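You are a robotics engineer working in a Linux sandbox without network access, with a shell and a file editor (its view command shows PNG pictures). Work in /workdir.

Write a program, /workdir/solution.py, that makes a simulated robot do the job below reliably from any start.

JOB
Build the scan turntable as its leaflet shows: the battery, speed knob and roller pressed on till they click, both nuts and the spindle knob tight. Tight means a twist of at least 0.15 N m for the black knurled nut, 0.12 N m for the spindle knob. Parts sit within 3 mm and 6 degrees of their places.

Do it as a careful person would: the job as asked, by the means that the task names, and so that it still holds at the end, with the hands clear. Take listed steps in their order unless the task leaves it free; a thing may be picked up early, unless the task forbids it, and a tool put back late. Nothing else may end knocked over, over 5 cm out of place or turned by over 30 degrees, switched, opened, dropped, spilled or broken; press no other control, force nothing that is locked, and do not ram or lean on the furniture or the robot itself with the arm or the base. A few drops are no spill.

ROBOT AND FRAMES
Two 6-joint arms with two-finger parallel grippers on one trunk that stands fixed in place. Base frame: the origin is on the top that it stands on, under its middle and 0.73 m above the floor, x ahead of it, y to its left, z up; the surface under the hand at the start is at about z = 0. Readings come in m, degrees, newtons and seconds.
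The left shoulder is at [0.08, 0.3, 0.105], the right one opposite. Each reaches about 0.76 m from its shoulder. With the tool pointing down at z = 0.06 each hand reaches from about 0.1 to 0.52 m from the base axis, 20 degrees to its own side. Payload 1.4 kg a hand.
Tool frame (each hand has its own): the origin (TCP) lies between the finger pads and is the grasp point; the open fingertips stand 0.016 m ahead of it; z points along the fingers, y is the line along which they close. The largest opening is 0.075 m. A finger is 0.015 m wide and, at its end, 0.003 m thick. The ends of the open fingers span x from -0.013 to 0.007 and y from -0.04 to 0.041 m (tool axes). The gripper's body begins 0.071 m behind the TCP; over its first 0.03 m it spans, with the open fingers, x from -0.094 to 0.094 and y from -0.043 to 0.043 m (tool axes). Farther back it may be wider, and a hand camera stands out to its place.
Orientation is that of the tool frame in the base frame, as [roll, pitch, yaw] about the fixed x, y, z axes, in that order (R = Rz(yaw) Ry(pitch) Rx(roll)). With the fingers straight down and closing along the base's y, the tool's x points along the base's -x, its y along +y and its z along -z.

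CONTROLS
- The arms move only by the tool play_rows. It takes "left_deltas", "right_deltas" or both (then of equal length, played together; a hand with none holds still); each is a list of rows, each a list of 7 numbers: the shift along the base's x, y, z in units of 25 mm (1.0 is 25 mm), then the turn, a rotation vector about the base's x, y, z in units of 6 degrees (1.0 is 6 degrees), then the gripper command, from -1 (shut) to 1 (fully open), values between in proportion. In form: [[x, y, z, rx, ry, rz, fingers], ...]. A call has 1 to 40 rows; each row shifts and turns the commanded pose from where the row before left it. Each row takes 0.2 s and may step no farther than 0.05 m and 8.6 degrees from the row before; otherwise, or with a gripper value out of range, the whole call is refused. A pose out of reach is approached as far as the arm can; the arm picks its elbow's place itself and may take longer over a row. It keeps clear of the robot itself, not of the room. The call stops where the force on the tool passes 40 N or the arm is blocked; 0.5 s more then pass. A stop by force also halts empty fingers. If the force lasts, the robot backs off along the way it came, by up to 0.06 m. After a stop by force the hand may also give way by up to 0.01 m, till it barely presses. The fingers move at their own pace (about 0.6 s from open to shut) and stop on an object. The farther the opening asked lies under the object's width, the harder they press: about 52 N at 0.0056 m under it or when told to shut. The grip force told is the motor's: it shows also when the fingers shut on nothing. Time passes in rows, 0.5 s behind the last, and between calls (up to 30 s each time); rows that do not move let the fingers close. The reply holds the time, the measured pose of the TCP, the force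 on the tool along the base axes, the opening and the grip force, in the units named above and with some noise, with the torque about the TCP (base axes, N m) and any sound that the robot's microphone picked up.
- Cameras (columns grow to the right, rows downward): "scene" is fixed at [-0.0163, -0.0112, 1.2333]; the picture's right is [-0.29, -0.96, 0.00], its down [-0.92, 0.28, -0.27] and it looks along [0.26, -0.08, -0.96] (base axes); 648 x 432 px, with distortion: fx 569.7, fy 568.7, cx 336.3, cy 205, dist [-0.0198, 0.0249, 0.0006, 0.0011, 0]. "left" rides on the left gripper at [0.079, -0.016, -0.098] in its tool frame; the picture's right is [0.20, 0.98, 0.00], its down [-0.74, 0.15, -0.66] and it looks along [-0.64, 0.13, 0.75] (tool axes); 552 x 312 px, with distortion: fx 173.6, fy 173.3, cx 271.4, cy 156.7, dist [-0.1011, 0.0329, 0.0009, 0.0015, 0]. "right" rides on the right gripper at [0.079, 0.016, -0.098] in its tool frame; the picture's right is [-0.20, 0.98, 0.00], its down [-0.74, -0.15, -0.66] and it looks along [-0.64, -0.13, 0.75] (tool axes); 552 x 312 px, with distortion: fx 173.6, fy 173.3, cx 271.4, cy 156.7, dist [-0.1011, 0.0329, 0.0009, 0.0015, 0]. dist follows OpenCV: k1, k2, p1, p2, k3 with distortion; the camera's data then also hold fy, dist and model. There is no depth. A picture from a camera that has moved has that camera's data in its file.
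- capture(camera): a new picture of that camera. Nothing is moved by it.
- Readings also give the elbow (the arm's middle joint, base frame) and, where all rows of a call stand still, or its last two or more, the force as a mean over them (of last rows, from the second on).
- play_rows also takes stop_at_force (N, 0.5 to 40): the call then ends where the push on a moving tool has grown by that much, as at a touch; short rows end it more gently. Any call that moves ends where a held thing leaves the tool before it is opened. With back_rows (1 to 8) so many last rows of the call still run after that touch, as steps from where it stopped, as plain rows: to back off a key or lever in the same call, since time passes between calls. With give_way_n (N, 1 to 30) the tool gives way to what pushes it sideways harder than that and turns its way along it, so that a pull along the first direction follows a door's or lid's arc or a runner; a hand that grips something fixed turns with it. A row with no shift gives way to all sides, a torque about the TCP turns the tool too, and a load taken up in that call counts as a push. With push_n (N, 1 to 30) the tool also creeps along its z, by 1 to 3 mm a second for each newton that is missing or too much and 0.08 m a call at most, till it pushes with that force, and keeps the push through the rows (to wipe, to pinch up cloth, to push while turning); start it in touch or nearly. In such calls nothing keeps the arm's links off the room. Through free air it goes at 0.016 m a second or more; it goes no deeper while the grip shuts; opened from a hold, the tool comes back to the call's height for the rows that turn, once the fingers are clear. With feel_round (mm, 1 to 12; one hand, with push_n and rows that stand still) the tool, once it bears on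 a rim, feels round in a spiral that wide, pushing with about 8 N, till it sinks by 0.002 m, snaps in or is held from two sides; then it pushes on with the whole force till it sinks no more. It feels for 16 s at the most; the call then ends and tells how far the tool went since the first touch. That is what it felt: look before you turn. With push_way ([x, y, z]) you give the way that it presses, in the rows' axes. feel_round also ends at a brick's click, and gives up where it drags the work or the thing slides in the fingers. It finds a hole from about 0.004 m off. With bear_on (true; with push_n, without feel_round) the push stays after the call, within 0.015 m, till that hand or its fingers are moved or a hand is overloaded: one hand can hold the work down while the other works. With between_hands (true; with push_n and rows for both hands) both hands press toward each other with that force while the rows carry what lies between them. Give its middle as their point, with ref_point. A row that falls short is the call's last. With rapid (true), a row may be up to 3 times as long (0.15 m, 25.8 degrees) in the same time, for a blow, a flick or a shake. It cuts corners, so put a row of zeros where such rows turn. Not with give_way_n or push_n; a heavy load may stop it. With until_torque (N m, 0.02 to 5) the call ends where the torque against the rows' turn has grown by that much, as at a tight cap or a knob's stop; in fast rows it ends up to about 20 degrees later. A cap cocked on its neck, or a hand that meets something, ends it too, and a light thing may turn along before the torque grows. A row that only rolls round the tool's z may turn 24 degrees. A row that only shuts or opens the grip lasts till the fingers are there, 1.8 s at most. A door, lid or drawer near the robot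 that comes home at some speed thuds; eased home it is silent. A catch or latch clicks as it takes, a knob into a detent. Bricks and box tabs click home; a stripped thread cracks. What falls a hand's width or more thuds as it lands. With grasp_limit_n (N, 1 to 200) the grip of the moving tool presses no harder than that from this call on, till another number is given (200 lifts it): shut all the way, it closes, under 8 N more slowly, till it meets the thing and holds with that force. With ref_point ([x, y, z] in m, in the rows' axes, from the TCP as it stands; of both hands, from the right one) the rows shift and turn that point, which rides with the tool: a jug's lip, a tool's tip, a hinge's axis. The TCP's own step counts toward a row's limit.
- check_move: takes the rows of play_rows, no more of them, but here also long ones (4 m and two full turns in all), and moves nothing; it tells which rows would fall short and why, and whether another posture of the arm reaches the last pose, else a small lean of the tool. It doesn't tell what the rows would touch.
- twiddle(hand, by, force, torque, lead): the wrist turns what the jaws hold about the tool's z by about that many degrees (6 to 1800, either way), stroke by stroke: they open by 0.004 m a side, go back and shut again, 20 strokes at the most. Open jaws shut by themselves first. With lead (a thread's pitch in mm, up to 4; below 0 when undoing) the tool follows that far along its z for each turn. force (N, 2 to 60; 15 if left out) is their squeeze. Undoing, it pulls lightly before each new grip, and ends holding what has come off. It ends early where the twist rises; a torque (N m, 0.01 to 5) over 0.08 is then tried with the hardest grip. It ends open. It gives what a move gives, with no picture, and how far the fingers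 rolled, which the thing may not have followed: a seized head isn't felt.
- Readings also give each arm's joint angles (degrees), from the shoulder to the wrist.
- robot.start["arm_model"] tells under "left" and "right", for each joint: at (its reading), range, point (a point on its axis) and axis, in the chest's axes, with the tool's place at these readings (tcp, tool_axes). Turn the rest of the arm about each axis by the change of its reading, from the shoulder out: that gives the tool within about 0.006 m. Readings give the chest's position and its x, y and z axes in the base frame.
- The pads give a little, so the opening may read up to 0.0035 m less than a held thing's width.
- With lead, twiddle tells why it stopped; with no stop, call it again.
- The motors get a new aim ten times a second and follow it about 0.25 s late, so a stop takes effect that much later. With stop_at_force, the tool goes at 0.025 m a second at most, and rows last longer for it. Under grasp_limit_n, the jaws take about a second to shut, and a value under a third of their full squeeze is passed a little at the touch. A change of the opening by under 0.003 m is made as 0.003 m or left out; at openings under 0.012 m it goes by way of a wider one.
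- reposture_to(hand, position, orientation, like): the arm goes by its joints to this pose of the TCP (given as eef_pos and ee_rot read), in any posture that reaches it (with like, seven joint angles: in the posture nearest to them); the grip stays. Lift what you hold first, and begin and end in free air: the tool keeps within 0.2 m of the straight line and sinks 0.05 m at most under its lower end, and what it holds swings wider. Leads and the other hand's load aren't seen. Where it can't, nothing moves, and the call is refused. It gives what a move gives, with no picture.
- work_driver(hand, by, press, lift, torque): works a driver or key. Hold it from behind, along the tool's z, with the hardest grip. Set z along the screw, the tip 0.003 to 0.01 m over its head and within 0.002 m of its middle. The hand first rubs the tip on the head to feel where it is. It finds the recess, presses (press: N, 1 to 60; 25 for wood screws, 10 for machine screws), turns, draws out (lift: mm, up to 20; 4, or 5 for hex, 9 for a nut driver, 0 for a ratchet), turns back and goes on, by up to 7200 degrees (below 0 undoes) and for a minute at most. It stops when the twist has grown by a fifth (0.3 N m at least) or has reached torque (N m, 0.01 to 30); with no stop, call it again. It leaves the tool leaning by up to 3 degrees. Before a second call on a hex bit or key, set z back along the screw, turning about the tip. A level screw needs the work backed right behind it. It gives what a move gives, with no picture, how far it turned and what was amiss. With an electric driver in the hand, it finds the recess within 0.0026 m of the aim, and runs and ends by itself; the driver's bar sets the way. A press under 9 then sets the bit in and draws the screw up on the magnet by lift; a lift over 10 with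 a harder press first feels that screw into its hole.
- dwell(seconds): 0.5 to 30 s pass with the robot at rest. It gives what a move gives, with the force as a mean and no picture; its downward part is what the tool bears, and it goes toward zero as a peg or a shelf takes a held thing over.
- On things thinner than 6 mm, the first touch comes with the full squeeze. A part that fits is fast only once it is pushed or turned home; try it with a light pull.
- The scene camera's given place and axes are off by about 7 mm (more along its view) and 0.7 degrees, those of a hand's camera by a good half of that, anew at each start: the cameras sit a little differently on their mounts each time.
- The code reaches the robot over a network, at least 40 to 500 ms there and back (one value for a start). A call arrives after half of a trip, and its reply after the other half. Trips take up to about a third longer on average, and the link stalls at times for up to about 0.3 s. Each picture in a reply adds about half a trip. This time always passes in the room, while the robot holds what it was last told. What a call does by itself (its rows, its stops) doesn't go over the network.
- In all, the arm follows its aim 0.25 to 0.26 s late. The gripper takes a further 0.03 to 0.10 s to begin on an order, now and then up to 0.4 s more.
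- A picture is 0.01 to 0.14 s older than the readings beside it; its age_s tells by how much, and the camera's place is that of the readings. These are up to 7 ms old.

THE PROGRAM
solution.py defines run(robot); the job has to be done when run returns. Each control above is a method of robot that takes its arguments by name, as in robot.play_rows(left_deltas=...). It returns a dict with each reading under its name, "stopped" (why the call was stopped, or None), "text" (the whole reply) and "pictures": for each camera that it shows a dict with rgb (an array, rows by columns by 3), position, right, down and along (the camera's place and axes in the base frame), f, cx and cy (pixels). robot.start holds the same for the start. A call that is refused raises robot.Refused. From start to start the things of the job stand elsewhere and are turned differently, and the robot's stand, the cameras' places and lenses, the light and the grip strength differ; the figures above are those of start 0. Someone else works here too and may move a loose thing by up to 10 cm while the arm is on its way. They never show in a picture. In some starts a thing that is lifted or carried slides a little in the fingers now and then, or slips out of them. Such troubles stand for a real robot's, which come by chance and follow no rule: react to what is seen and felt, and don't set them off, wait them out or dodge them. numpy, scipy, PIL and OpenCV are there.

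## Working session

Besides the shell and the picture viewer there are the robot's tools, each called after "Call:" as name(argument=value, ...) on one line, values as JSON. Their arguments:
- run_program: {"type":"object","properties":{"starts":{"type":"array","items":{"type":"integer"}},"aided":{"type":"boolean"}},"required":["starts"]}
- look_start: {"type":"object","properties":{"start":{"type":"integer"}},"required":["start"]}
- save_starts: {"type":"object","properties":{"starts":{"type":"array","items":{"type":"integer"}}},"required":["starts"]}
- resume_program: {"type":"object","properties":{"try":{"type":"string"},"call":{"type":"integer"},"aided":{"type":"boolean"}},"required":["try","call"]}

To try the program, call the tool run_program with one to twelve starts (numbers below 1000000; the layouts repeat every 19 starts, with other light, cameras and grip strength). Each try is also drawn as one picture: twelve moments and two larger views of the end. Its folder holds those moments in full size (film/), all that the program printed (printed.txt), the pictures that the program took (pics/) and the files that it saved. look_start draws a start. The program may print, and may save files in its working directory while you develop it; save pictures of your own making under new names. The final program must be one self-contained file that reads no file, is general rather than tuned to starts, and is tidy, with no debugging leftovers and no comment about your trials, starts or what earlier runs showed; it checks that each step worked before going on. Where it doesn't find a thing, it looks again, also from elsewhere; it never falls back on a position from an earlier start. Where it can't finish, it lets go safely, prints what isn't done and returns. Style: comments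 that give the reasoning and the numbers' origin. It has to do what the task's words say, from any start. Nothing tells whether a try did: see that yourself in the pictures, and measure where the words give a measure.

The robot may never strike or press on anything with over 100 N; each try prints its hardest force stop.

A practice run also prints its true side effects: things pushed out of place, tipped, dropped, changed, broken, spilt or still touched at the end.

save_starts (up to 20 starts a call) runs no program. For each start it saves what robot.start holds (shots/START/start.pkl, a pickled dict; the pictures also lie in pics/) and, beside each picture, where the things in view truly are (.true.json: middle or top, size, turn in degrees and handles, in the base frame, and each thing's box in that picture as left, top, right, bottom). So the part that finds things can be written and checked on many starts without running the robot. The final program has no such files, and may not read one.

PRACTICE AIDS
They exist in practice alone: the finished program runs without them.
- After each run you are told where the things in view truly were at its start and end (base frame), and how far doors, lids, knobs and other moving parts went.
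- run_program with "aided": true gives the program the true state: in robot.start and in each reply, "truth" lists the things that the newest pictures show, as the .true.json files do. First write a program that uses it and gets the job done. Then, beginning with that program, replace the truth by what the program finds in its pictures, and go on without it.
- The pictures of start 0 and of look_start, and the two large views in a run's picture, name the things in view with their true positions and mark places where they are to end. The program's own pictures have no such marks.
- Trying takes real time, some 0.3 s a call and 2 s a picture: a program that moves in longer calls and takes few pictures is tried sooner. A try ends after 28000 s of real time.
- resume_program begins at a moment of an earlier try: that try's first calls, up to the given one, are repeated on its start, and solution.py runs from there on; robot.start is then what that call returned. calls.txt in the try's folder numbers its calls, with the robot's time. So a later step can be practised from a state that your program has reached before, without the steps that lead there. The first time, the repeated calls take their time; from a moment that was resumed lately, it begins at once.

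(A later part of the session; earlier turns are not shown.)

Call:
run_program(starts=[44,46,47,48,49,50,51,52,53,54,56,61], aided=true)

```text
start 44: the program ran to its end; ended at 2976 s after 1166 calls; force stops 0; side effects: none; picture: runs/038_start44/film.png
truly, at the start (base frame, m): turntable base middle [0.403, 0.0, 0.048], turned 88.0 degrees; speed controller middle [0.441, 0.404, 0.016], turned 6.0 degrees; can motor middle [0.154, 0.257, 0.02], turned 60.0 degrees; idler wheel middle [0.554, 0.297, 0.006], turned 159.0 degrees; drum wheel middle [0.286, 0.197, 0.011], turned 113.0 degrees; ball post middle [0.24, -0.298, 0.026], turned -13.0 degrees; ball post middle [0.097, -0.099, 0.026], turned -116.0 degrees; ball post middle [0.441, -0.324, 0.026], turned -159.0 degrees; motor bridge middle [0.434, 0.257, 0.005], turned 109.0 degrees; scan platter middle [0.453, -0.21, 0.011], turned -89.0 degrees; marker peg middle [0.512, -0.093, 0.022], turned 46.0 degrees; marker peg middle [0.315, -0.338, 0.022], turned 68.0 degrees; marker peg middle [0.281, -0.1, 0.022], turned -125.0 degrees; battery pack middle [0.243, 0.069, 0.01], turned -23.0 degrees; speed knob middle [0.333, 0.339, 0.008], turned 68.0 degrees; drive roller middle [0.196, -0.053, 0.007], turned -143.0 degrees
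truly, at the end (base frame, m): turntable base middle [0.402, 0.0, 0.048], turned 89.0 degrees; speed controller middle [0.434, -0.089, 0.03], turned -91.0 degrees; can motor middle [0.401, -0.028, 0.034], turned 28.0 degrees; idler wheel middle [0.402, 0.002, 0.05], turned 113.0 degrees; ball post middle [0.362, 0.029, 0.04], turned 61.0 degrees; ball post middle [0.405, 0.1, 0.04], turned -115.0 degrees; motor bridge middle [0.401, -0.029, 0.063], turned 89.0 degrees; scan platter middle [0.403, 0.052, 0.077], turned -32.0 degrees; marker peg middle [0.444, 0.027, 0.094], turned 43.0 degrees; marker peg middle [0.361, 0.031, 0.094], turned 50.0 degrees; marker peg middle [0.405, 0.1, 0.094], turned -126.0 degrees; battery pack middle [0.362, -0.087, 0.024], turned -91.0 degrees; speed knob middle [0.434, -0.089, 0.043], turned -54.0 degrees; black knurled nut middle [0.444, -0.03, 0.076], turned 148.0 degrees; black knurled nut middle [0.358, -0.028, 0.076], turned 147.0 degrees; spindle knob middle [0.403, 0.052, 0.097], turned 37.0 degrees
60 ller l p1 m94; 83 tery r p3; Trying anew: the motor does not go into its place.
Trying anew: the motor does not go into its place.
Trying anew: the motor does not go into its place.
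[319 794] route lacks 5
112 otor lllr p73 m82; 331 knob l p2; 358 ller r p1; 385 dler l p1 m79; 411 drum l p1 m79; 436 post r p1 m90; [486 1161] route lacks 4
467 post r p1 m75; [539 1247] route lacks 3
496 post r p1 m75; 549 idge l p2 m91; 573 nut r p4 s21 T0.28; 726 nut rr p3 s18 T0.30; 884 tter r p1 m78; 907 knob r p3 s25 T0.64; 1086  peg l p1 q-1.0 m94; 1112  peg r p1 q-1.5 m97; 1137  peg r p1 q-1.2 m85; wall 2043 calls 1166 sim 2976

start 46: the program ran to its end; ended at 454 s after 336 calls; force stops 0; side effects: none; picture: runs/038_start46/film.png
truly, at the start (base frame, m): turntable base middle [0.44, -0.065, 0.048], turned -90.0 degrees; speed controller middle [0.329, 0.174, 0.016], turned 8.0 degrees; can motor middle [0.303, 0.304, 0.02], turned 13.0 degrees; idler wheel middle [0.481, 0.264, 0.006], turned -87.0 degrees; drum wheel middle [0.415, 0.116, 0.011], turned 40.0 degrees; ball post middle [0.269, -0.454, 0.026], turned -42.0 degrees; ball post middle [0.147, -0.25, 0.026], turned -76.0 degrees; ball post middle [0.308, -0.042, 0.026], turned -175.0 degrees; motor bridge middle [0.128, -0.11, 0.005], turned -177.0 degrees; scan platter middle [0.443, -0.274, 0.011], turned -88.0 degrees; marker peg middle [0.256, -0.056, 0.022], turned -170.0 degrees; marker peg middle [0.231, -0.206, 0.022], turned -110.0 degrees; marker peg middle [0.308, -0.191, 0.022], turned 95.0 degrees; battery pack middle [0.296, 0.238, 0.01], turned 3.0 degrees; speed knob middle [0.251, 0.117, 0.008], turned 179.0 degrees; drive roller middle [0.245, -0.016, 0.007], turned -75.0 degrees
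truly, at the end (base frame, m): turntable base middle [0.44, -0.065, 0.048], turned -90.0 degrees; speed controller middle [0.405, 0.022, 0.03], turned -90.0 degrees; can motor middle [0.23, 0.312, 0.02], turned 20.0 degrees; idler wheel middle [0.481, 0.264, 0.006], turned -87.0 degrees; drum wheel middle [0.415, 0.116, 0.011], turned 40.0 degrees; ball post middle [0.269, -0.454, 0.026], turned -42.0 degrees; ball post middle [0.147, -0.25, 0.026], turned -76.0 degrees; ball post middle [0.308, -0.042, 0.026], turned -175.0 degrees; motor bridge middle [0.128, -0.11, 0.005], turned -177.0 degrees; scan platter middle [0.443, -0.274, 0.011], turned -88.0 degrees; marker peg middle [0.256, -0.056, 0.022], turned -170.0 degrees; marker peg middle [0.231, -0.206, 0.022], turned -110.0 degrees; marker peg middle [0.308, -0.191, 0.022], turned 95.0 degrees; battery pack middle [0.478, 0.023, 0.024], turned 91.0 degrees; speed knob middle [0.251, 0.117, 0.008], turned 179.0 degrees; drive roller middle [0.245, -0.016, 0.007], turned -75.0 degrees
76 ller l p1 m91; 100 tery l p3; Trying anew: the motor is not where it was seen.
Trying anew: the fallen motor cannot be gripped.
Trying anew: the fallen motor cannot be gripped.
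Trying anew: the fallen motor cannot be gripped.
Trying anew: the fallen motor cannot be gripped.
Trying anew: the fallen motor cannot be gripped.
130 otor l p0; GAVE UP
wall 614 calls 336 sim 443

start 47: the program ran to its end; ended at 2170 s after 911 calls; force stops 0; side effects: none; picture: runs/038_start47/film.png
truly, at the start (base frame, m): turntable base middle [0.403, 0.002, 0.048], turned -85.0 degrees; speed controller middle [0.208, -0.048, 0.016], turned 179.0 degrees; can motor middle [0.499, -0.216, 0.02], turned 121.0 degrees; idler wheel middle [0.554, 0.24, 0.006], turned -143.0 degrees; drum wheel middle [0.386, 0.26, 0.011], turned -90.0 degrees; ball post middle [0.407, -0.392, 0.026], turned 79.0 degrees; ball post middle [0.434, -0.263, 0.026], turned 2.0 degrees; ball post middle [0.211, -0.304, 0.026], turned 22.0 degrees; motor bridge middle [0.243, 0.261, 0.005], turned 72.0 degrees; scan platter middle [0.548, -0.351, 0.011], turned 158.0 degrees; marker peg middle [0.389, -0.174, 0.022], turned 114.0 degrees; marker peg middle [0.219, -0.233, 0.022], turned 169.0 degrees; marker peg middle [0.262, -0.374, 0.022], turned -64.0 degrees; battery pack middle [0.178, 0.045, 0.01], turned 94.0 degrees; speed knob middle [0.488, 0.252, 0.008], turned 72.0 degrees; drive roller middle [0.139, 0.124, 0.007], turned 48.0 degrees
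truly, at the end (base frame, m): turntable base middle [0.402, 0.002, 0.048], turned -86.0 degrees; speed controller middle [0.361, 0.087, 0.03], turned 94.0 degrees; can motor middle [0.4, 0.031, 0.034], turned -161.0 degrees; idler wheel middle [0.402, 0.001, 0.05], turned 176.0 degrees; drum wheel middle [0.406, -0.05, 0.055], turned -176.0 degrees; ball post middle [0.445, -0.022, 0.04], turned 158.0 degrees; ball post middle [0.408, -0.098, 0.04], turned 170.0 degrees; ball post middle [0.363, -0.029, 0.04], turned -141.0 degrees; motor bridge middle [0.4, 0.03, 0.063], turned 94.0 degrees; scan platter middle [0.406, -0.05, 0.077], turned 154.0 degrees; marker peg middle [0.445, -0.023, 0.094], turned 102.0 degrees; marker peg middle [0.409, -0.098, 0.095], turned 40.0 degrees; marker peg middle [0.363, -0.029, 0.094], turned 134.0 degrees; battery pack middle [0.433, 0.093, 0.024], turned 94.0 degrees; speed knob middle [0.361, 0.087, 0.043], turned -13.0 degrees; black knurled nut middle [0.357, 0.028, 0.076], turned 44.0 degrees
58 ller l p1 m93; 80 tery l p3; 104 otor r p1 m77; 129 knob l p1; 155 ller r p1; 184 dler l p1 m80; 210 drum l p1 m86; 235 post r p1 m77; 260 post r p1 m85; 283 post r p2 m76; 309 idge l p1 m95; 332 nut l p3 s20 T0.33; 470 nut r p3 s26 T0.35; 645 tter r p1 m85; 676 knob r p3 s17 T0.75; 803  peg r p1 q1.6,1.5 m89; 830  peg r p9 q1.5 m82; 877  peg r p1 q4.5,4.5,3.1 m92; wall 1695 calls 911 sim 2169

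start 48: the program ran to its end; ended at 2635 s after 1314 calls; force stops 0; side effects: none; picture: runs/038_start48/film.png
truly, at the start (base frame, m): turntable base middle [0.407, -0.095, 0.048], turned -90.0 degrees; speed controller middle [0.613, 0.206, 0.016], turned 68.0 degrees; can motor middle [0.45, 0.082, 0.02], turned 118.0 degrees; idler wheel middle [0.382, 0.165, 0.006], turned 105.0 degrees; drum wheel middle [0.09, 0.109, 0.011], turned -166.0 degrees; ball post middle [0.285, -0.124, 0.026], turned -21.0 degrees; ball post middle [0.144, -0.293, 0.026], turned -128.0 degrees; ball post middle [0.449, -0.255, 0.026], turned 160.0 degrees; motor bridge middle [0.507, 0.303, 0.005], turned 99.0 degrees; scan platter middle [0.521, -0.399, 0.011], turned 11.0 degrees; marker peg middle [0.276, -0.165, 0.022], turned -60.0 degrees; marker peg middle [0.248, -0.037, 0.022], turned -36.0 degrees; battery pack middle [0.322, 0.081, 0.01], turned 55.0 degrees; speed knob middle [0.142, -0.196, 0.008], turned 11.0 degrees; drive roller middle [0.258, -0.211, 0.007], turned 113.0 degrees; black knurled nut middle [0.263, 0.216, 0.008], turned -78.0 degrees
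truly, at the end (base frame, m): turntable base middle [0.407, -0.095, 0.048], turned -90.0 degrees; speed controller middle [0.372, -0.008, 0.03], turned -90.0 degrees; can motor middle [0.407, -0.066, 0.034], turned 88.0 degrees; idler wheel middle [0.407, -0.097, 0.05], turned 106.0 degrees; drum wheel middle [0.406, -0.147, 0.055], turned 174.0 degrees; ball post middle [0.365, -0.123, 0.04], turned -21.0 degrees; ball post middle [0.407, -0.195, 0.04], turned 121.0 degrees; motor bridge middle [0.407, -0.066, 0.063], turned 90.0 degrees; scan platter middle [0.406, -0.148, 0.077], turned 31.0 degrees; marker peg middle [0.365, -0.124, 0.094], turned -60.0 degrees; marker peg middle [0.448, -0.124, 0.094], turned -50.0 degrees; marker peg middle [0.407, -0.196, 0.094], turned -50.0 degrees; battery pack middle [0.445, -0.007, 0.024], turned 90.0 degrees; speed knob middle [0.372, -0.008, 0.043], turned -18.0 degrees; drive roller middle [0.407, -0.066, 0.05], turned 143.0 degrees; black knurled nut middle [0.45, -0.066, 0.076], turned 74.0 degrees
[66 142] route lacks 4
56 ller lr p1 m78; 100 tery r p3; [140 298] route lacks 4
126 otor l p1 m77; [163 345] route lacks 5
152 knob l p1; 177 ller r p1; 201 dler l p1 m77; Trying anew: stopped in row 12 (right hand): the held thing left the tool; the commanded pose is now the measured one.
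Trying anew: no grip takes the drum to its place.
226 drum rr p1 m75; [418 614] route lacks 4
404 post r p1 m80; [444 648] route lacks 7
428 post rr p1 m76; [492 742] route lacks 4
476 post r p1 m79; 502 idge l p1 m88; 527 nut r p3 s20 T0.31; Trying anew: the nut is not between the fingers.
662 nut rr p3 s45 T0.53; 883 tter r p1 m76; 911 knob r p5 s17 T0.62; 1036  peg r p1 q0.5 m82; 1062  peg r p1 q-0.4 m87; Trying anew: the marker peg is not between the fingers.
Trying anew: the marker peg is not where it was seen.
1088  peg rrrr p16 q3.4,3.0,0.1 m90; wall 2148 calls 1314 sim 2635

start 49: the program ran to its end; ended at 2263 s after 925 calls; force stops 0; side effects: none; picture: runs/038_start49/film.png
truly, at the start (base frame, m): turntable base middle [0.407, -0.045, 0.048], turned -90.0 degrees; speed controller middle [0.426, 0.158, 0.016], turned -93.0 degrees; can motor middle [0.358, 0.196, 0.02], turned 146.0 degrees; idler wheel middle [0.522, 0.318, 0.006], turned 29.0 degrees; drum wheel middle [0.391, 0.326, 0.011], turned -58.0 degrees; ball post middle [0.314, -0.409, 0.026], turned 8.0 degrees; ball post middle [0.211, -0.34, 0.026], turned 118.0 degrees; ball post middle [0.193, -0.289, 0.026], turned 11.0 degrees; motor bridge middle [0.103, 0.084, 0.005], turned 176.0 degrees; scan platter middle [0.478, -0.349, 0.011], turned -69.0 degrees; marker peg middle [0.502, -0.15, 0.022], turned -179.0 degrees; marker peg middle [0.137, -0.219, 0.022], turned 45.0 degrees; marker peg middle [0.51, -0.202, 0.022], turned -42.0 degrees; battery pack middle [0.269, 0.283, 0.01], turned -86.0 degrees; speed knob middle [0.117, -0.042, 0.008], turned -55.0 degrees; drive roller middle [0.225, 0.05, 0.007], turned -14.0 degrees
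truly, at the end (base frame, m): turntable base middle [0.407, -0.045, 0.048], turned -90.0 degrees; speed controller middle [0.374, 0.043, 0.03], turned -91.0 degrees; can motor middle [0.407, -0.016, 0.034], turned 11.0 degrees; idler wheel middle [0.407, -0.047, 0.05], turned -76.0 degrees; drum wheel middle [0.407, -0.097, 0.055], turned -162.0 degrees; ball post middle [0.449, -0.074, 0.04], turned -153.0 degrees; motor bridge middle [0.408, -0.016, 0.063], turned 90.0 degrees; scan platter middle [0.407, -0.097, 0.077], turned 34.0 degrees; marker peg middle [0.41, -0.145, 0.094], turned 154.0 degrees; marker peg middle [0.463, -0.086, 0.094], turned 152.0 degrees; marker peg middle [0.364, -0.075, 0.094], turned -40.0 degrees; battery pack middle [0.445, 0.043, 0.024], turned 90.0 degrees; speed knob middle [0.374, 0.043, 0.043], turned -11.0 degrees; black knurled nut middle [0.45, -0.016, 0.076], turned 86.0 degrees; black knurled nut middle [0.364, -0.016, 0.076], turned -101.0 degrees; spindle knob middle [0.407, -0.097, 0.097], turned 66.0 degrees
54 ller l p1 m93; 77 tery l p3; 103 otor l p1 m86; 126 knob l p2; 153 ller r p1 r1; 178 dler l p1 m84; 204 drum l p1 m91; 229 post r p1 m64,63; 255 post r p1 m82; [291 581] route lacks 4
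278 post r p1 m78; 301 idge r p1 m85; 329 nut r p4 s18 T0.31; 465 nut l p3 s36 T0.37; 661 tter r p1 m75; 686 knob r p3 s17 T0.65; 822  peg r p1 q1.1 m86; 850  peg r p1 q0.1 m85; Trying anew: the marker peg does not sit in its place.
Trying anew: no grip takes the marker peg to its place.
Trying anew: no grip takes the marker peg to its place.
Trying anew: no grip takes the marker peg to its place.
Trying anew: no grip takes the marker peg to its place.
Trying anew: no grip takes the marker peg to its place.
877  peg r p1 r2 q4.7,4.5,4.3 m38,53,40; GAVE UP
wall 1798 calls 925 sim 2257

start 50: the program ran to its end; ended at 2240 s after 901 calls; force stops 0; side effects: none; picture: runs/038_start50/film.png
truly, at the start (base frame, m): turntable base middle [0.396, -0.008, 0.048], turned -88.0 degrees; speed controller middle [0.488, 0.322, 0.016], turned 72.0 degrees; can motor middle [0.274, -0.019, 0.02], turned 1.0 degrees; idler wheel middle [0.398, 0.408, 0.006], turned 79.0 degrees; drum wheel middle [0.17, 0.075, 0.011], turned -25.0 degrees; ball post middle [0.199, -0.256, 0.026], turned 163.0 degrees; ball post middle [0.22, -0.088, 0.026], turned -120.0 degrees; ball post middle [0.157, -0.205, 0.026], turned -11.0 degrees; motor bridge middle [0.271, 0.342, 0.005], turned 155.0 degrees; scan platter middle [0.467, -0.225, 0.011], turned -90.0 degrees; marker peg middle [0.18, -0.164, 0.022], turned 115.0 degrees; marker peg middle [0.226, -0.011, 0.022], turned -87.0 degrees; marker peg middle [0.331, -0.355, 0.022], turned 169.0 degrees; battery pack middle [0.409, 0.274, 0.01], turned 82.0 degrees; speed knob middle [0.26, 0.219, 0.008], turned -170.0 degrees; drive roller middle [0.295, -0.09, 0.007], turned 44.0 degrees
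truly, at the end (base frame, m): turntable base middle [0.396, -0.008, 0.048], turned -88.0 degrees; speed controller middle [0.359, 0.078, 0.03], turned -88.0 degrees; can motor middle [0.395, 0.021, 0.034], turned 16.0 degrees; idler wheel middle [0.396, -0.009, 0.05], turned 81.0 degrees; drum wheel middle [0.398, -0.06, 0.055], turned -52.0 degrees; ball post middle [0.439, -0.035, 0.04], turned 75.0 degrees; motor bridge middle [0.395, 0.021, 0.063], turned 92.0 degrees; scan platter middle [0.398, -0.06, 0.077], turned -87.0 degrees; marker peg middle [0.4, -0.108, 0.094], turned -20.0 degrees; marker peg middle [0.438, -0.034, 0.094], turned -98.0 degrees; marker peg middle [0.355, -0.039, 0.094], turned -173.0 degrees; battery pack middle [0.431, 0.081, 0.024], turned -88.0 degrees; speed knob middle [0.359, 0.078, 0.043], turned -139.0 degrees; black knurled nut middle [0.352, 0.02, 0.076], turned 1.0 degrees; black knurled nut middle [0.438, 0.022, 0.076], turned 19.0 degrees; spindle knob middle [0.398, -0.06, 0.097], turned -121.0 degrees
55 ller l p4 m95; 80 tery l p3; 107 otor l p1 m84; 132 knob l p1; 158 ller l p1; 185 dler l p1 m91; 208 drum r p1 m86; 235 post r p2 m80; 261 post r p1 m87; 287 post l p1 m71; 311 idge l p4 m86; 337 nut l p6 s20 T0.33; 487 nut l p6 s20 T0.30; 645 tter r p1 m86; 671 knob r p6 s19 T0.38; 817  peg r p1 q-1.1 m89; 842  peg r p1 q-1.5 m86; 867  peg r p2 q2.1,1.9,1.9 m83; wall 1715 calls 901 sim 2240

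start 51: the program ran to its end; ended at 2190 s after 885 calls; force stops 0; side effects: none; picture: runs/038_start51/film.png
truly, at the start (base frame, m): turntable base middle [0.375, -0.063, 0.048], turned -98.0 degrees; speed controller middle [0.159, 0.001, 0.016], turned -24.0 degrees; can motor middle [0.443, 0.144, 0.02], turned 108.0 degrees; idler wheel middle [0.347, 0.21, 0.006], turned -22.0 degrees; drum wheel middle [0.2, 0.234, 0.011], turned 107.0 degrees; ball post middle [0.141, -0.37, 0.026], turned 157.0 degrees; ball post middle [0.262, -0.451, 0.026], turned 153.0 degrees; ball post middle [0.204, -0.091, 0.026], turned -101.0 degrees; motor bridge middle [0.511, 0.222, 0.005], turned -94.0 degrees; scan platter middle [0.4, -0.336, 0.011], turned -5.0 degrees; marker peg middle [0.478, -0.452, 0.022], turned -2.0 degrees; marker peg middle [0.089, -0.033, 0.022], turned -102.0 degrees; marker peg middle [0.256, -0.077, 0.022], turned -63.0 degrees; battery pack middle [0.201, 0.105, 0.01], turned 81.0 degrees; speed knob middle [0.238, 0.04, 0.008], turned 139.0 degrees; drive roller middle [0.23, -0.215, 0.007], turned -8.0 degrees
truly, at the end (base frame, m): turntable base middle [0.374, -0.063, 0.048], turned -98.0 degrees; speed controller middle [0.352, 0.028, 0.03], turned 82.0 degrees; ball post middle [0.33, -0.085, 0.04], turned 14.0 degrees; ball post middle [0.361, -0.162, 0.04], turned 25.0 degrees; motor bridge middle [0.379, -0.034, 0.063], turned -97.0 degrees; scan platter middle [0.368, -0.114, 0.077], turned 22.0 degrees; marker peg middle [0.361, -0.161, 0.094], turned 109.0 degrees; marker peg middle [0.33, -0.085, 0.094], turned -94.0 degrees; marker peg middle [0.412, -0.097, 0.094], turned -87.0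 degrees; battery pack middle [0.424, 0.019, 0.024], turned 83.0 degrees; speed knob middle [0.352, 0.028, 0.043], turned -139.0 degrees; black knurled nut middle [0.336, -0.029, 0.076], turned -135.0 degrees; black knurled nut middle [0.421, -0.04, 0.076], turned -4.0 degrees; spindle knob middle [0.367, -0.115, 0.097], turned -104.0 degrees; brass thumb nut middle [0.212, 0.535, 0.008], turned -90.0 degrees; rubber fingertip middle [0.192, 0.46, 0.011], turned -90.0 degrees
Trying anew: the speed controller is not where it was seen.
58 ller ll p1 m95; 90 tery r p3; 116 otor l p1 m87; 140 knob l p1; 164 ller r p1; 191 dler l p1 r1 m85; 218 drum r p1 m91; 245 post r p1 m77; 268 post r p1 m87; 291 post r p1 m69; 323 idge l p1 m89; 347 nut r p3 s18 T0.31; 478 nut r p3 s22 T0.30; 629 tter r p1 m85; [669 1585] route lacks 5
654 knob l p3 s21 T0.37; 804  peg r p1 q-0.5 m94; 831  peg r p1 q-1.2 m86; 857  peg r p1 q-0.8 m91; wall 1690 calls 885 sim 2190

start 52: the program ran to its end; ended at 1058 s after 490 calls; force stops 0; side effects: none; picture: runs/038_start52/film.png
truly, at the start (base frame, m): turntable base middle [0.407, -0.045, 0.048], turned -90.0 degrees; speed controller middle [0.521, 0.278, 0.016], turned 5.0 degrees; can motor middle [0.255, 0.064, 0.02], turned 53.0 degrees; idler wheel middle [0.601, 0.217, 0.006], turned 152.0 degrees; drum wheel middle [0.189, -0.024, 0.011], turned -154.0 degrees; ball post middle [0.287, -0.048, 0.026], turned -135.0 degrees; ball post middle [0.516, -0.013, 0.026], turned 77.0 degrees; ball post middle [0.332, -0.407, 0.026], turned 117.0 degrees; motor bridge middle [0.385, 0.242, 0.005], turned 72.0 degrees; scan platter middle [0.549, -0.367, 0.011], turned 28.0 degrees; marker peg middle [0.137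, -0.171, 0.022], turned -117.0 degrees; marker peg middle [0.336, -0.273, 0.022], turned 27.0 degrees; marker peg middle [0.514, -0.113, 0.022], turned -106.0 degrees; battery pack middle [0.352, 0.133, 0.01], turned 174.0 degrees; speed knob middle [0.415, 0.15, 0.008], turned -130.0 degrees; drive roller middle [0.273, 0.161, 0.007], turned 107.0 degrees
truly, at the end (base frame, m): turntable base middle [0.407, -0.045, 0.048], turned -90.0 degrees; speed controller middle [0.373, 0.044, 0.03], turned -90.0 degrees; can motor middle [0.407, -0.016, 0.034], turned 8.0 degrees; idler wheel middle [0.407, -0.047, 0.05], turned 151.0 degrees; drum wheel middle [0.407, -0.097, 0.055], turned 117.0 degrees; ball post middle [0.407, -0.145, 0.04], turned -151.0 degrees; ball post middle [0.366, -0.073, 0.04], turned 77.0 degrees; ball post middle [0.449, -0.073, 0.04], turned -168.0 degrees; motor bridge middle [0.406, -0.017, 0.063], turned 90.0 degrees; scan platter middle [0.549, -0.367, 0.011], turned 28.0 degrees; marker peg middle [0.137, -0.171, 0.022], turned -117.0 degrees; marker peg middle [0.336, -0.273, 0.022], turned 27.0 degrees; marker peg middle [0.514, -0.113, 0.022], turned -106.0 degrees; battery pack middle [0.445, 0.043, 0.024], turned 89.0 degrees; speed knob middle [0.373, 0.044, 0.043], turned -130.0 degrees; black knurled nut middle [0.427, -0.205, 0.008], turned 89.0 degrees
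57 ller l p1 m94; 80 tery l p3; 106 otor l p1 m74; 131 knob l p2; 157 ller l p1; [195 385] route lacks 4
183 dler l p2 m84; 208 drum r p1 m83; 233 post r p1 m78; 256 post r p1 m75; Trying anew: the ball post is not where it was seen.
Trying anew: the ball post is not where it was seen.
279 post rrl p1 m87; 319 idge l p2 m91; 346 nut l p3 s18 T0.41; Trying anew: no grip takes the nut to its place.
Trying anew: no grip takes the nut to its place.
Trying anew: no grip takes the nut to its place.
Trying anew: no grip takes the nut to its place.
Trying anew: no grip takes the nut to its place.
Trying anew: no grip takes the nut to its place.
483 nut  p0; GAVE UP
wall 1014 calls 490 sim 1041

start 53: the program ran to its end; ended at 1921 s after 881 calls; force stops 0; side effects: none; picture: runs/038_start53/film.png
truly, at the start (base frame, m): turntable base middle [0.407, -0.245, 0.048], turned -90.0 degrees; speed controller middle [0.155, -0.086, 0.016], turned -20.0 degrees; can motor middle [0.253, -0.077, 0.02], turned 64.0 degrees; idler wheel middle [0.605, 0.041, 0.006], turned 176.0 degrees; drum wheel middle [0.271, 0.1, 0.011], turned -154.0 degrees; ball post middle [0.282, -0.164, 0.026], turned 64.0 degrees; ball post middle [0.547, -0.525, 0.026], turned 80.0 degrees; ball post middle [0.511, -0.344, 0.026], turned 100.0 degrees; motor bridge middle [0.44, -0.008, 0.005], turned -148.0 degrees; scan platter middle [0.447, -0.516, 0.011], turned -95.0 degrees; marker peg middle [0.211, -0.419, 0.022], turned -62.0 degrees; marker peg middle [0.167, -0.486, 0.022], turned -35.0 degrees; battery pack middle [0.23, -0.238, 0.01], turned 106.0 degrees; speed knob middle [0.281, -0.266, 0.008], turned 110.0 degrees; drive roller middle [0.141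, -0.276, 0.007], turned 166.0 degrees; black knurled nut middle [0.513, -0.263, 0.008], turned 73.0 degrees
truly, at the end (base frame, m): turntable base middle [0.405, -0.244, 0.048], turned -90.0 degrees; speed controller middle [0.371, -0.157, 0.03], turned -90.0 degrees; idler wheel middle [0.405, -0.246, 0.05], turned -110.0 degrees; ball post middle [0.406, -0.344, 0.04], turned -146.0 degrees; ball post middle [0.364, -0.273, 0.04], turned 94.0 degrees; motor bridge middle [0.404, -0.216, 0.063], turned 90.0 degrees; scan platter middle [0.406, -0.296, 0.077], turned -88.0 degrees; marker peg middle [0.447, -0.271, 0.094], turned 18.0 degrees; marker peg middle [0.364, -0.273, 0.094], turned 104.0 degrees; marker peg middle [0.408, -0.344, 0.094], turned -22.0 degrees; battery pack middle [0.443, -0.156, 0.024], turned 90.0 degrees; speed knob middle [0.371, -0.157, 0.043], turned -63.0 degrees; black knurled nut middle [0.362, -0.216, 0.076], turned 6.0 degrees; black knurled nut middle [0.448, -0.215, 0.076], turned -92.0 degrees; spindle knob middle [0.406, -0.296, 0.097], turned -110.0 degrees; brass pinion middle [0.267, 0.5, 0.012], turned -90.0 degrees
55 ller r p1 m85; 80 tery r p3; 105 otor r p1 m72; 130 knob r p1; [168 301] route lacks 5
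155 ller r p1; 181 dler lr p1 m84; 226 drum r p1 r3 m75; 256 post r p1 m73; 280 post r p1 m87; 306 post r p1 m78; 331 idge r p1 m91; 358 nut r p3 s20 T0.33; 490 nut r p3 s18 T0.29; 624 tter r p1 m77; 651 knob r p5 s17 T0.80; 789  peg r p1 q-2.5,-2.4,-0.4 m89; 821  peg r p1 q-0.7 m76; 851  peg r p1 q0.9 m72,90; wall 1581 calls 881 sim 1921

start 54: the program ran to its end; ended at 2159 s after 918 calls; force stops 0; side effects: none; picture: runs/038_start54/film.png
truly, at the start (base frame, m): turntable base middle [0.439, -0.145, 0.048], turned -94.0 degrees; speed controller middle [0.16, -0.291, 0.016], turned 134.0 degrees; can motor middle [0.457, 0.034, 0.02], turned 36.0 degrees; idler wheel middle [0.416, 0.178, 0.006], turned 1.0 degrees; drum wheel middle [0.304, 0.0, 0.011], turned -93.0 degrees; ball post middle [0.278, -0.188, 0.026], turned 39.0 degrees; ball post middle [0.114, -0.45, 0.026], turned 110.0 degrees; motor bridge middle [0.514, 0.155, 0.005], turned -176.0 degrees; scan platter middle [0.462, -0.384, 0.011], turned -85.0 degrees; marker peg middle [0.359, -0.51, 0.022], turned 176.0 degrees; marker peg middle [0.326, -0.261, 0.022], turned 19.0 degrees; marker peg middle [0.149, -0.235, 0.022], turned 147.0 degrees; battery pack middle [0.223, -0.092, 0.01], turned 121.0 degrees; speed knob middle [0.114, -0.194, 0.008], turned 59.0 degrees; drive roller middle [0.386, 0.109, 0.007], turned 100.0 degrees; black knurled nut middle [0.31, 0.114, 0.008], turned -17.0 degrees
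truly, at the end (base frame, m): turntable base middle [0.439, -0.145, 0.048], turned -94.0 degrees; speed controller middle [0.412, -0.055, 0.03], turned 86.0 degrees; can motor middle [0.442, -0.117, 0.034], turned 76.0 degrees; idler wheel middle [0.44, -0.147, 0.05], turned 12.0 degrees; drum wheel middle [0.435, -0.197, 0.055], turned -98.0 degrees; ball post middle [0.396, -0.17, 0.04], turned -60.0 degrees; motor bridge middle [0.442, -0.117, 0.063], turned -95.0 degrees; scan platter middle [0.436, -0.197, 0.077], turned -95.0 degrees; marker peg middle [0.479, -0.176, 0.094], turned -113.0 degrees; marker peg middle [0.397, -0.169, 0.094], turned 13.0 degrees; marker peg middle [0.431, -0.244, 0.094], turned 21.0 degrees; battery pack middle [0.484, -0.06, 0.024], turned 85.0 degrees; speed knob middle [0.412, -0.055, 0.043], turned 158.0 degrees; black knurled nut middle [0.399, -0.113, 0.076], turned -85.0 degrees; black knurled nut middle [0.484, -0.119, 0.076], turned 64.0 degrees; spindle knob middle [0.436, -0.197, 0.097], turned -89.0 degrees
61 ller rr p1 m87; 107 tery r p3; 134 otor r p1 m64; 159 knob r p1; 186 ller r p1; 212 dler r p1 m79; 236 drum r p1 m80; 262 post r p1 m79; 288 post r p1 m79; 322 post r p1 m81; 346 idge lr p1 m89; 390 nut r p3 s18 T0.35; 531 nut r p3 s20 T0.28; 685 tter r p1 m77; 712 knob r p3 s17 T0.45; 834  peg r p1 q-0.8 m82; 861  peg r p1 q-0.8 m90; 887  peg r p1 q-0.6 m71,83; wall 1694 calls 918 sim 2159

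start 56: the program ran to its end; ended at 2525 s after 1045 calls; force stops 0; side effects: none; picture: runs/038_start56/film.png
truly, at the start (base frame, m): turntable base middle [0.401, -0.058, 0.048], turned -94.0 degrees; speed controller middle [0.197, 0.16, 0.016], turned -113.0 degrees; can motor middle [0.456, 0.203, 0.02], turned 64.0 degrees; idler wheel middle [0.316, 0.297, 0.006], turned 33.0 degrees; drum wheel middle [0.343, 0.136, 0.011], turned -115.0 degrees; ball post middle [0.23, -0.145, 0.026], turned 109.0 degrees; ball post middle [0.254, -0.299, 0.026], turned -124.0 degrees; ball post middle [0.139, -0.267, 0.026], turned 54.0 degrees; motor bridge middle [0.516, 0.309, 0.005], turned -166.0 degrees; scan platter middle [0.494, -0.357, 0.011], turned 88.0 degrees; marker peg middle [0.168, 0.04, 0.022], turned 30.0 degrees; marker peg middle [0.272, 0.011, 0.022], turned 74.0 degrees; marker peg middle [0.319, -0.396, 0.022], turned 79.0 degrees; battery pack middle [0.124, 0.121, 0.01], turned 169.0 degrees; speed knob middle [0.425, 0.114, 0.008], turned 175.0 degrees; drive roller middle [0.206, 0.03, 0.007], turned -103.0 degrees
truly, at the end (base frame, m): turntable base middle [0.4, -0.058, 0.048], turned -94.0 degrees; speed controller middle [0.372, 0.032, 0.03], turned -94.0 degrees; can motor middle [0.401, -0.029, 0.034], turned -30.0 degrees; idler wheel middle [0.399, -0.059, 0.05], turned 29.0 degrees; ball post middle [0.357, -0.084, 0.04], turned -145.0 degrees; motor bridge middle [0.401, -0.03, 0.063], turned -93.0 degrees; scan platter middle [0.396, -0.11, 0.077], turned 146.0 degrees; marker peg middle [0.393, -0.158, 0.094], turned -17.0 degrees; marker peg middle [0.357, -0.083, 0.094], turned 55.0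 degrees; marker peg middle [0.44, -0.089, 0.094], turned 60.0 degrees; battery pack middle [0.443, 0.027, 0.024], turned 86.0 degrees; speed knob middle [0.372, 0.032, 0.043], turned -175.0 degrees; black knurled nut middle [0.444, -0.032, 0.076], turned 120.0 degrees; black knurled nut middle [0.358, -0.027, 0.076], turned 140.0 degrees; spindle knob middle [0.396, -0.11, 0.097], turned 23.0 degrees; rubber fingertip middle [0.242, 0.51, 0.011], turned -90.0 degrees
Trying anew: the speed controller is not where it was seen.
59 ller rr p1 m93; 92 tery l p3; 128 otor l p3 m77; 153 knob l p1; 180 ller r p2; 205 dler l p1 m80; 230 drum r p1 m85; 258 post r p2 m84; 285 post r p1 m83; 308 post r p1 m78; 332 idge l p1 m91; 357 nut r p4 s22 T0.32; 511 nut l p3 s25 T0.28; 692 tter r p1 m88; 719 knob l p3 s33 T0.80; 961  peg r p1 q1.3 m96; 986  peg r p1 q2.1,2.2,-0.3 m97; 1016  peg r p1 q-0.8 m88; wall 1968 calls 1045 sim 2525

start 61: the program ran to its end; ended at 2156 s after 985 calls; force stops 0; side effects: none; picture: runs/038_start61/film.png
truly, at the start (base frame, m): turntable base middle [0.407, -0.045, 0.048], turned -90.0 degrees; speed controller middle [0.297, 0.291, 0.016], turned 103.0 degrees; can motor middle [0.305, -0.152, 0.02], turned -147.0 degrees; idler wheel middle [0.535, 0.243, 0.006], turned -38.0 degrees; drum wheel middle [0.377, 0.129, 0.011], turned 12.0 degrees; ball post middle [0.472, -0.354, 0.026], turned 89.0 degrees; ball post middle [0.139, -0.302, 0.026], turned 163.0 degrees; motor bridge middle [0.15, 0.05, 0.005], turned -70.0 degrees; scan platter middle [0.586, -0.337, 0.011], turned 91.0 degrees; marker peg middle [0.265, -0.075, 0.022], turned -26.0 degrees; marker peg middle [0.466, -0.394, 0.022], turned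 132.0 degrees; marker peg middle [0.252, 0.057, 0.022], turned 55.0 degrees; battery pack middle [0.438, 0.292, 0.01], turned -19.0 degrees; speed knob middle [0.463, 0.136, 0.008], turned 121.0 degrees; drive roller middle [0.227, 0.197, 0.007], turned 142.0 degrees; black knurled nut middle [0.504, -0.118, 0.008], turned -15.0 degrees
truly, at the end (base frame, m): turntable base middle [0.407, -0.046, 0.048], turned -90.0 degrees; speed controller middle [0.373, 0.042, 0.03], turned -91.0 degrees; idler wheel middle [0.407, -0.047, 0.05], turned -41.0 degrees; drum wheel middle [0.408, -0.098, 0.055], turned 11.0 degrees; ball post middle [0.408, -0.146, 0.04], turned 134.0 degrees; ball post middle [0.449, -0.074, 0.04], turned 45.0 degrees; ball post middle [0.366, -0.074, 0.04], turned -32.0 degrees; motor bridge middle [0.407, -0.017, 0.063], turned 90.0 degrees; scan platter middle [0.407, -0.097, 0.077], turned 151.0 degrees; marker peg middle [0.366, -0.074, 0.094], turned -42.0 degrees; marker peg middle [0.408, -0.145, 0.094], turned -167.0 degrees; marker peg middle [0.449, -0.072, 0.094], turned 28.0 degrees; battery pack middle [0.445, 0.043, 0.024], turned -90.0 degrees; speed knob middle [0.373, 0.042, 0.043], turned 16.0 degrees; black knurled nut middle [0.45, -0.016, 0.076], turned 154.0 degrees; black knurled nut middle [0.364, -0.017, 0.076], turned 174.0 degrees
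58 ller l p1 m90; 83 tery l p3; 111 otor r p1 m60; 137 knob l p2; 165 ller l p1; Trying anew: the idler is not between the fingers.
190 dler ll p1 m79; 226 drum r p1 m75; 253 post r p7 m72; [301 568] route lacks 7
285 post rr p1 m84; [349 636] route lacks 7
332 post r p4 m89; 369 idge l p1 m92; 395 nut r p4 s18 T0.48; 534 nut r p4 s38 T0.67; 744 tter r p1 m77; 769 knob r p3 s17 T0.28; 895  peg r p1 q2.4,2.6,2.2 m87; 927  peg r p1 q1.1 m90; 954  peg r p1 q1.9,1.6,1.0 m78; wall 1788 calls 985 sim 2156
```

```bash
cd /workdir/dev; wc -l src/*; ls ../runs | tail -30
```

```text
   131 src/a_head.py
   174 src/b_shapes.py
   113 src/c_kit.py
   169 src/d_view.py
   168 src/e_kin.py
   263 src/e_scan.py
   294 src/f_arm.py
    79 src/g_calib.py
   265 src/h_table.py
   180 src/i_plan.py
   338 src/j_hand.py
   382 src/k_job.py
  2556 total
035_start4
035_start5
035_start6
035_start8
035_start9
036_start14
036_start21
036_start26
036_start29
036_start33
036_start36
036_start37
036_start38
036_start39
036_start41
036_start42
036_start43
037_start42
038_start44
038_start46
038_start47
038_start48
038_start49
038_start50
038_start51
038_start52
038_start53
038_start54
038_start56
038_start61
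```

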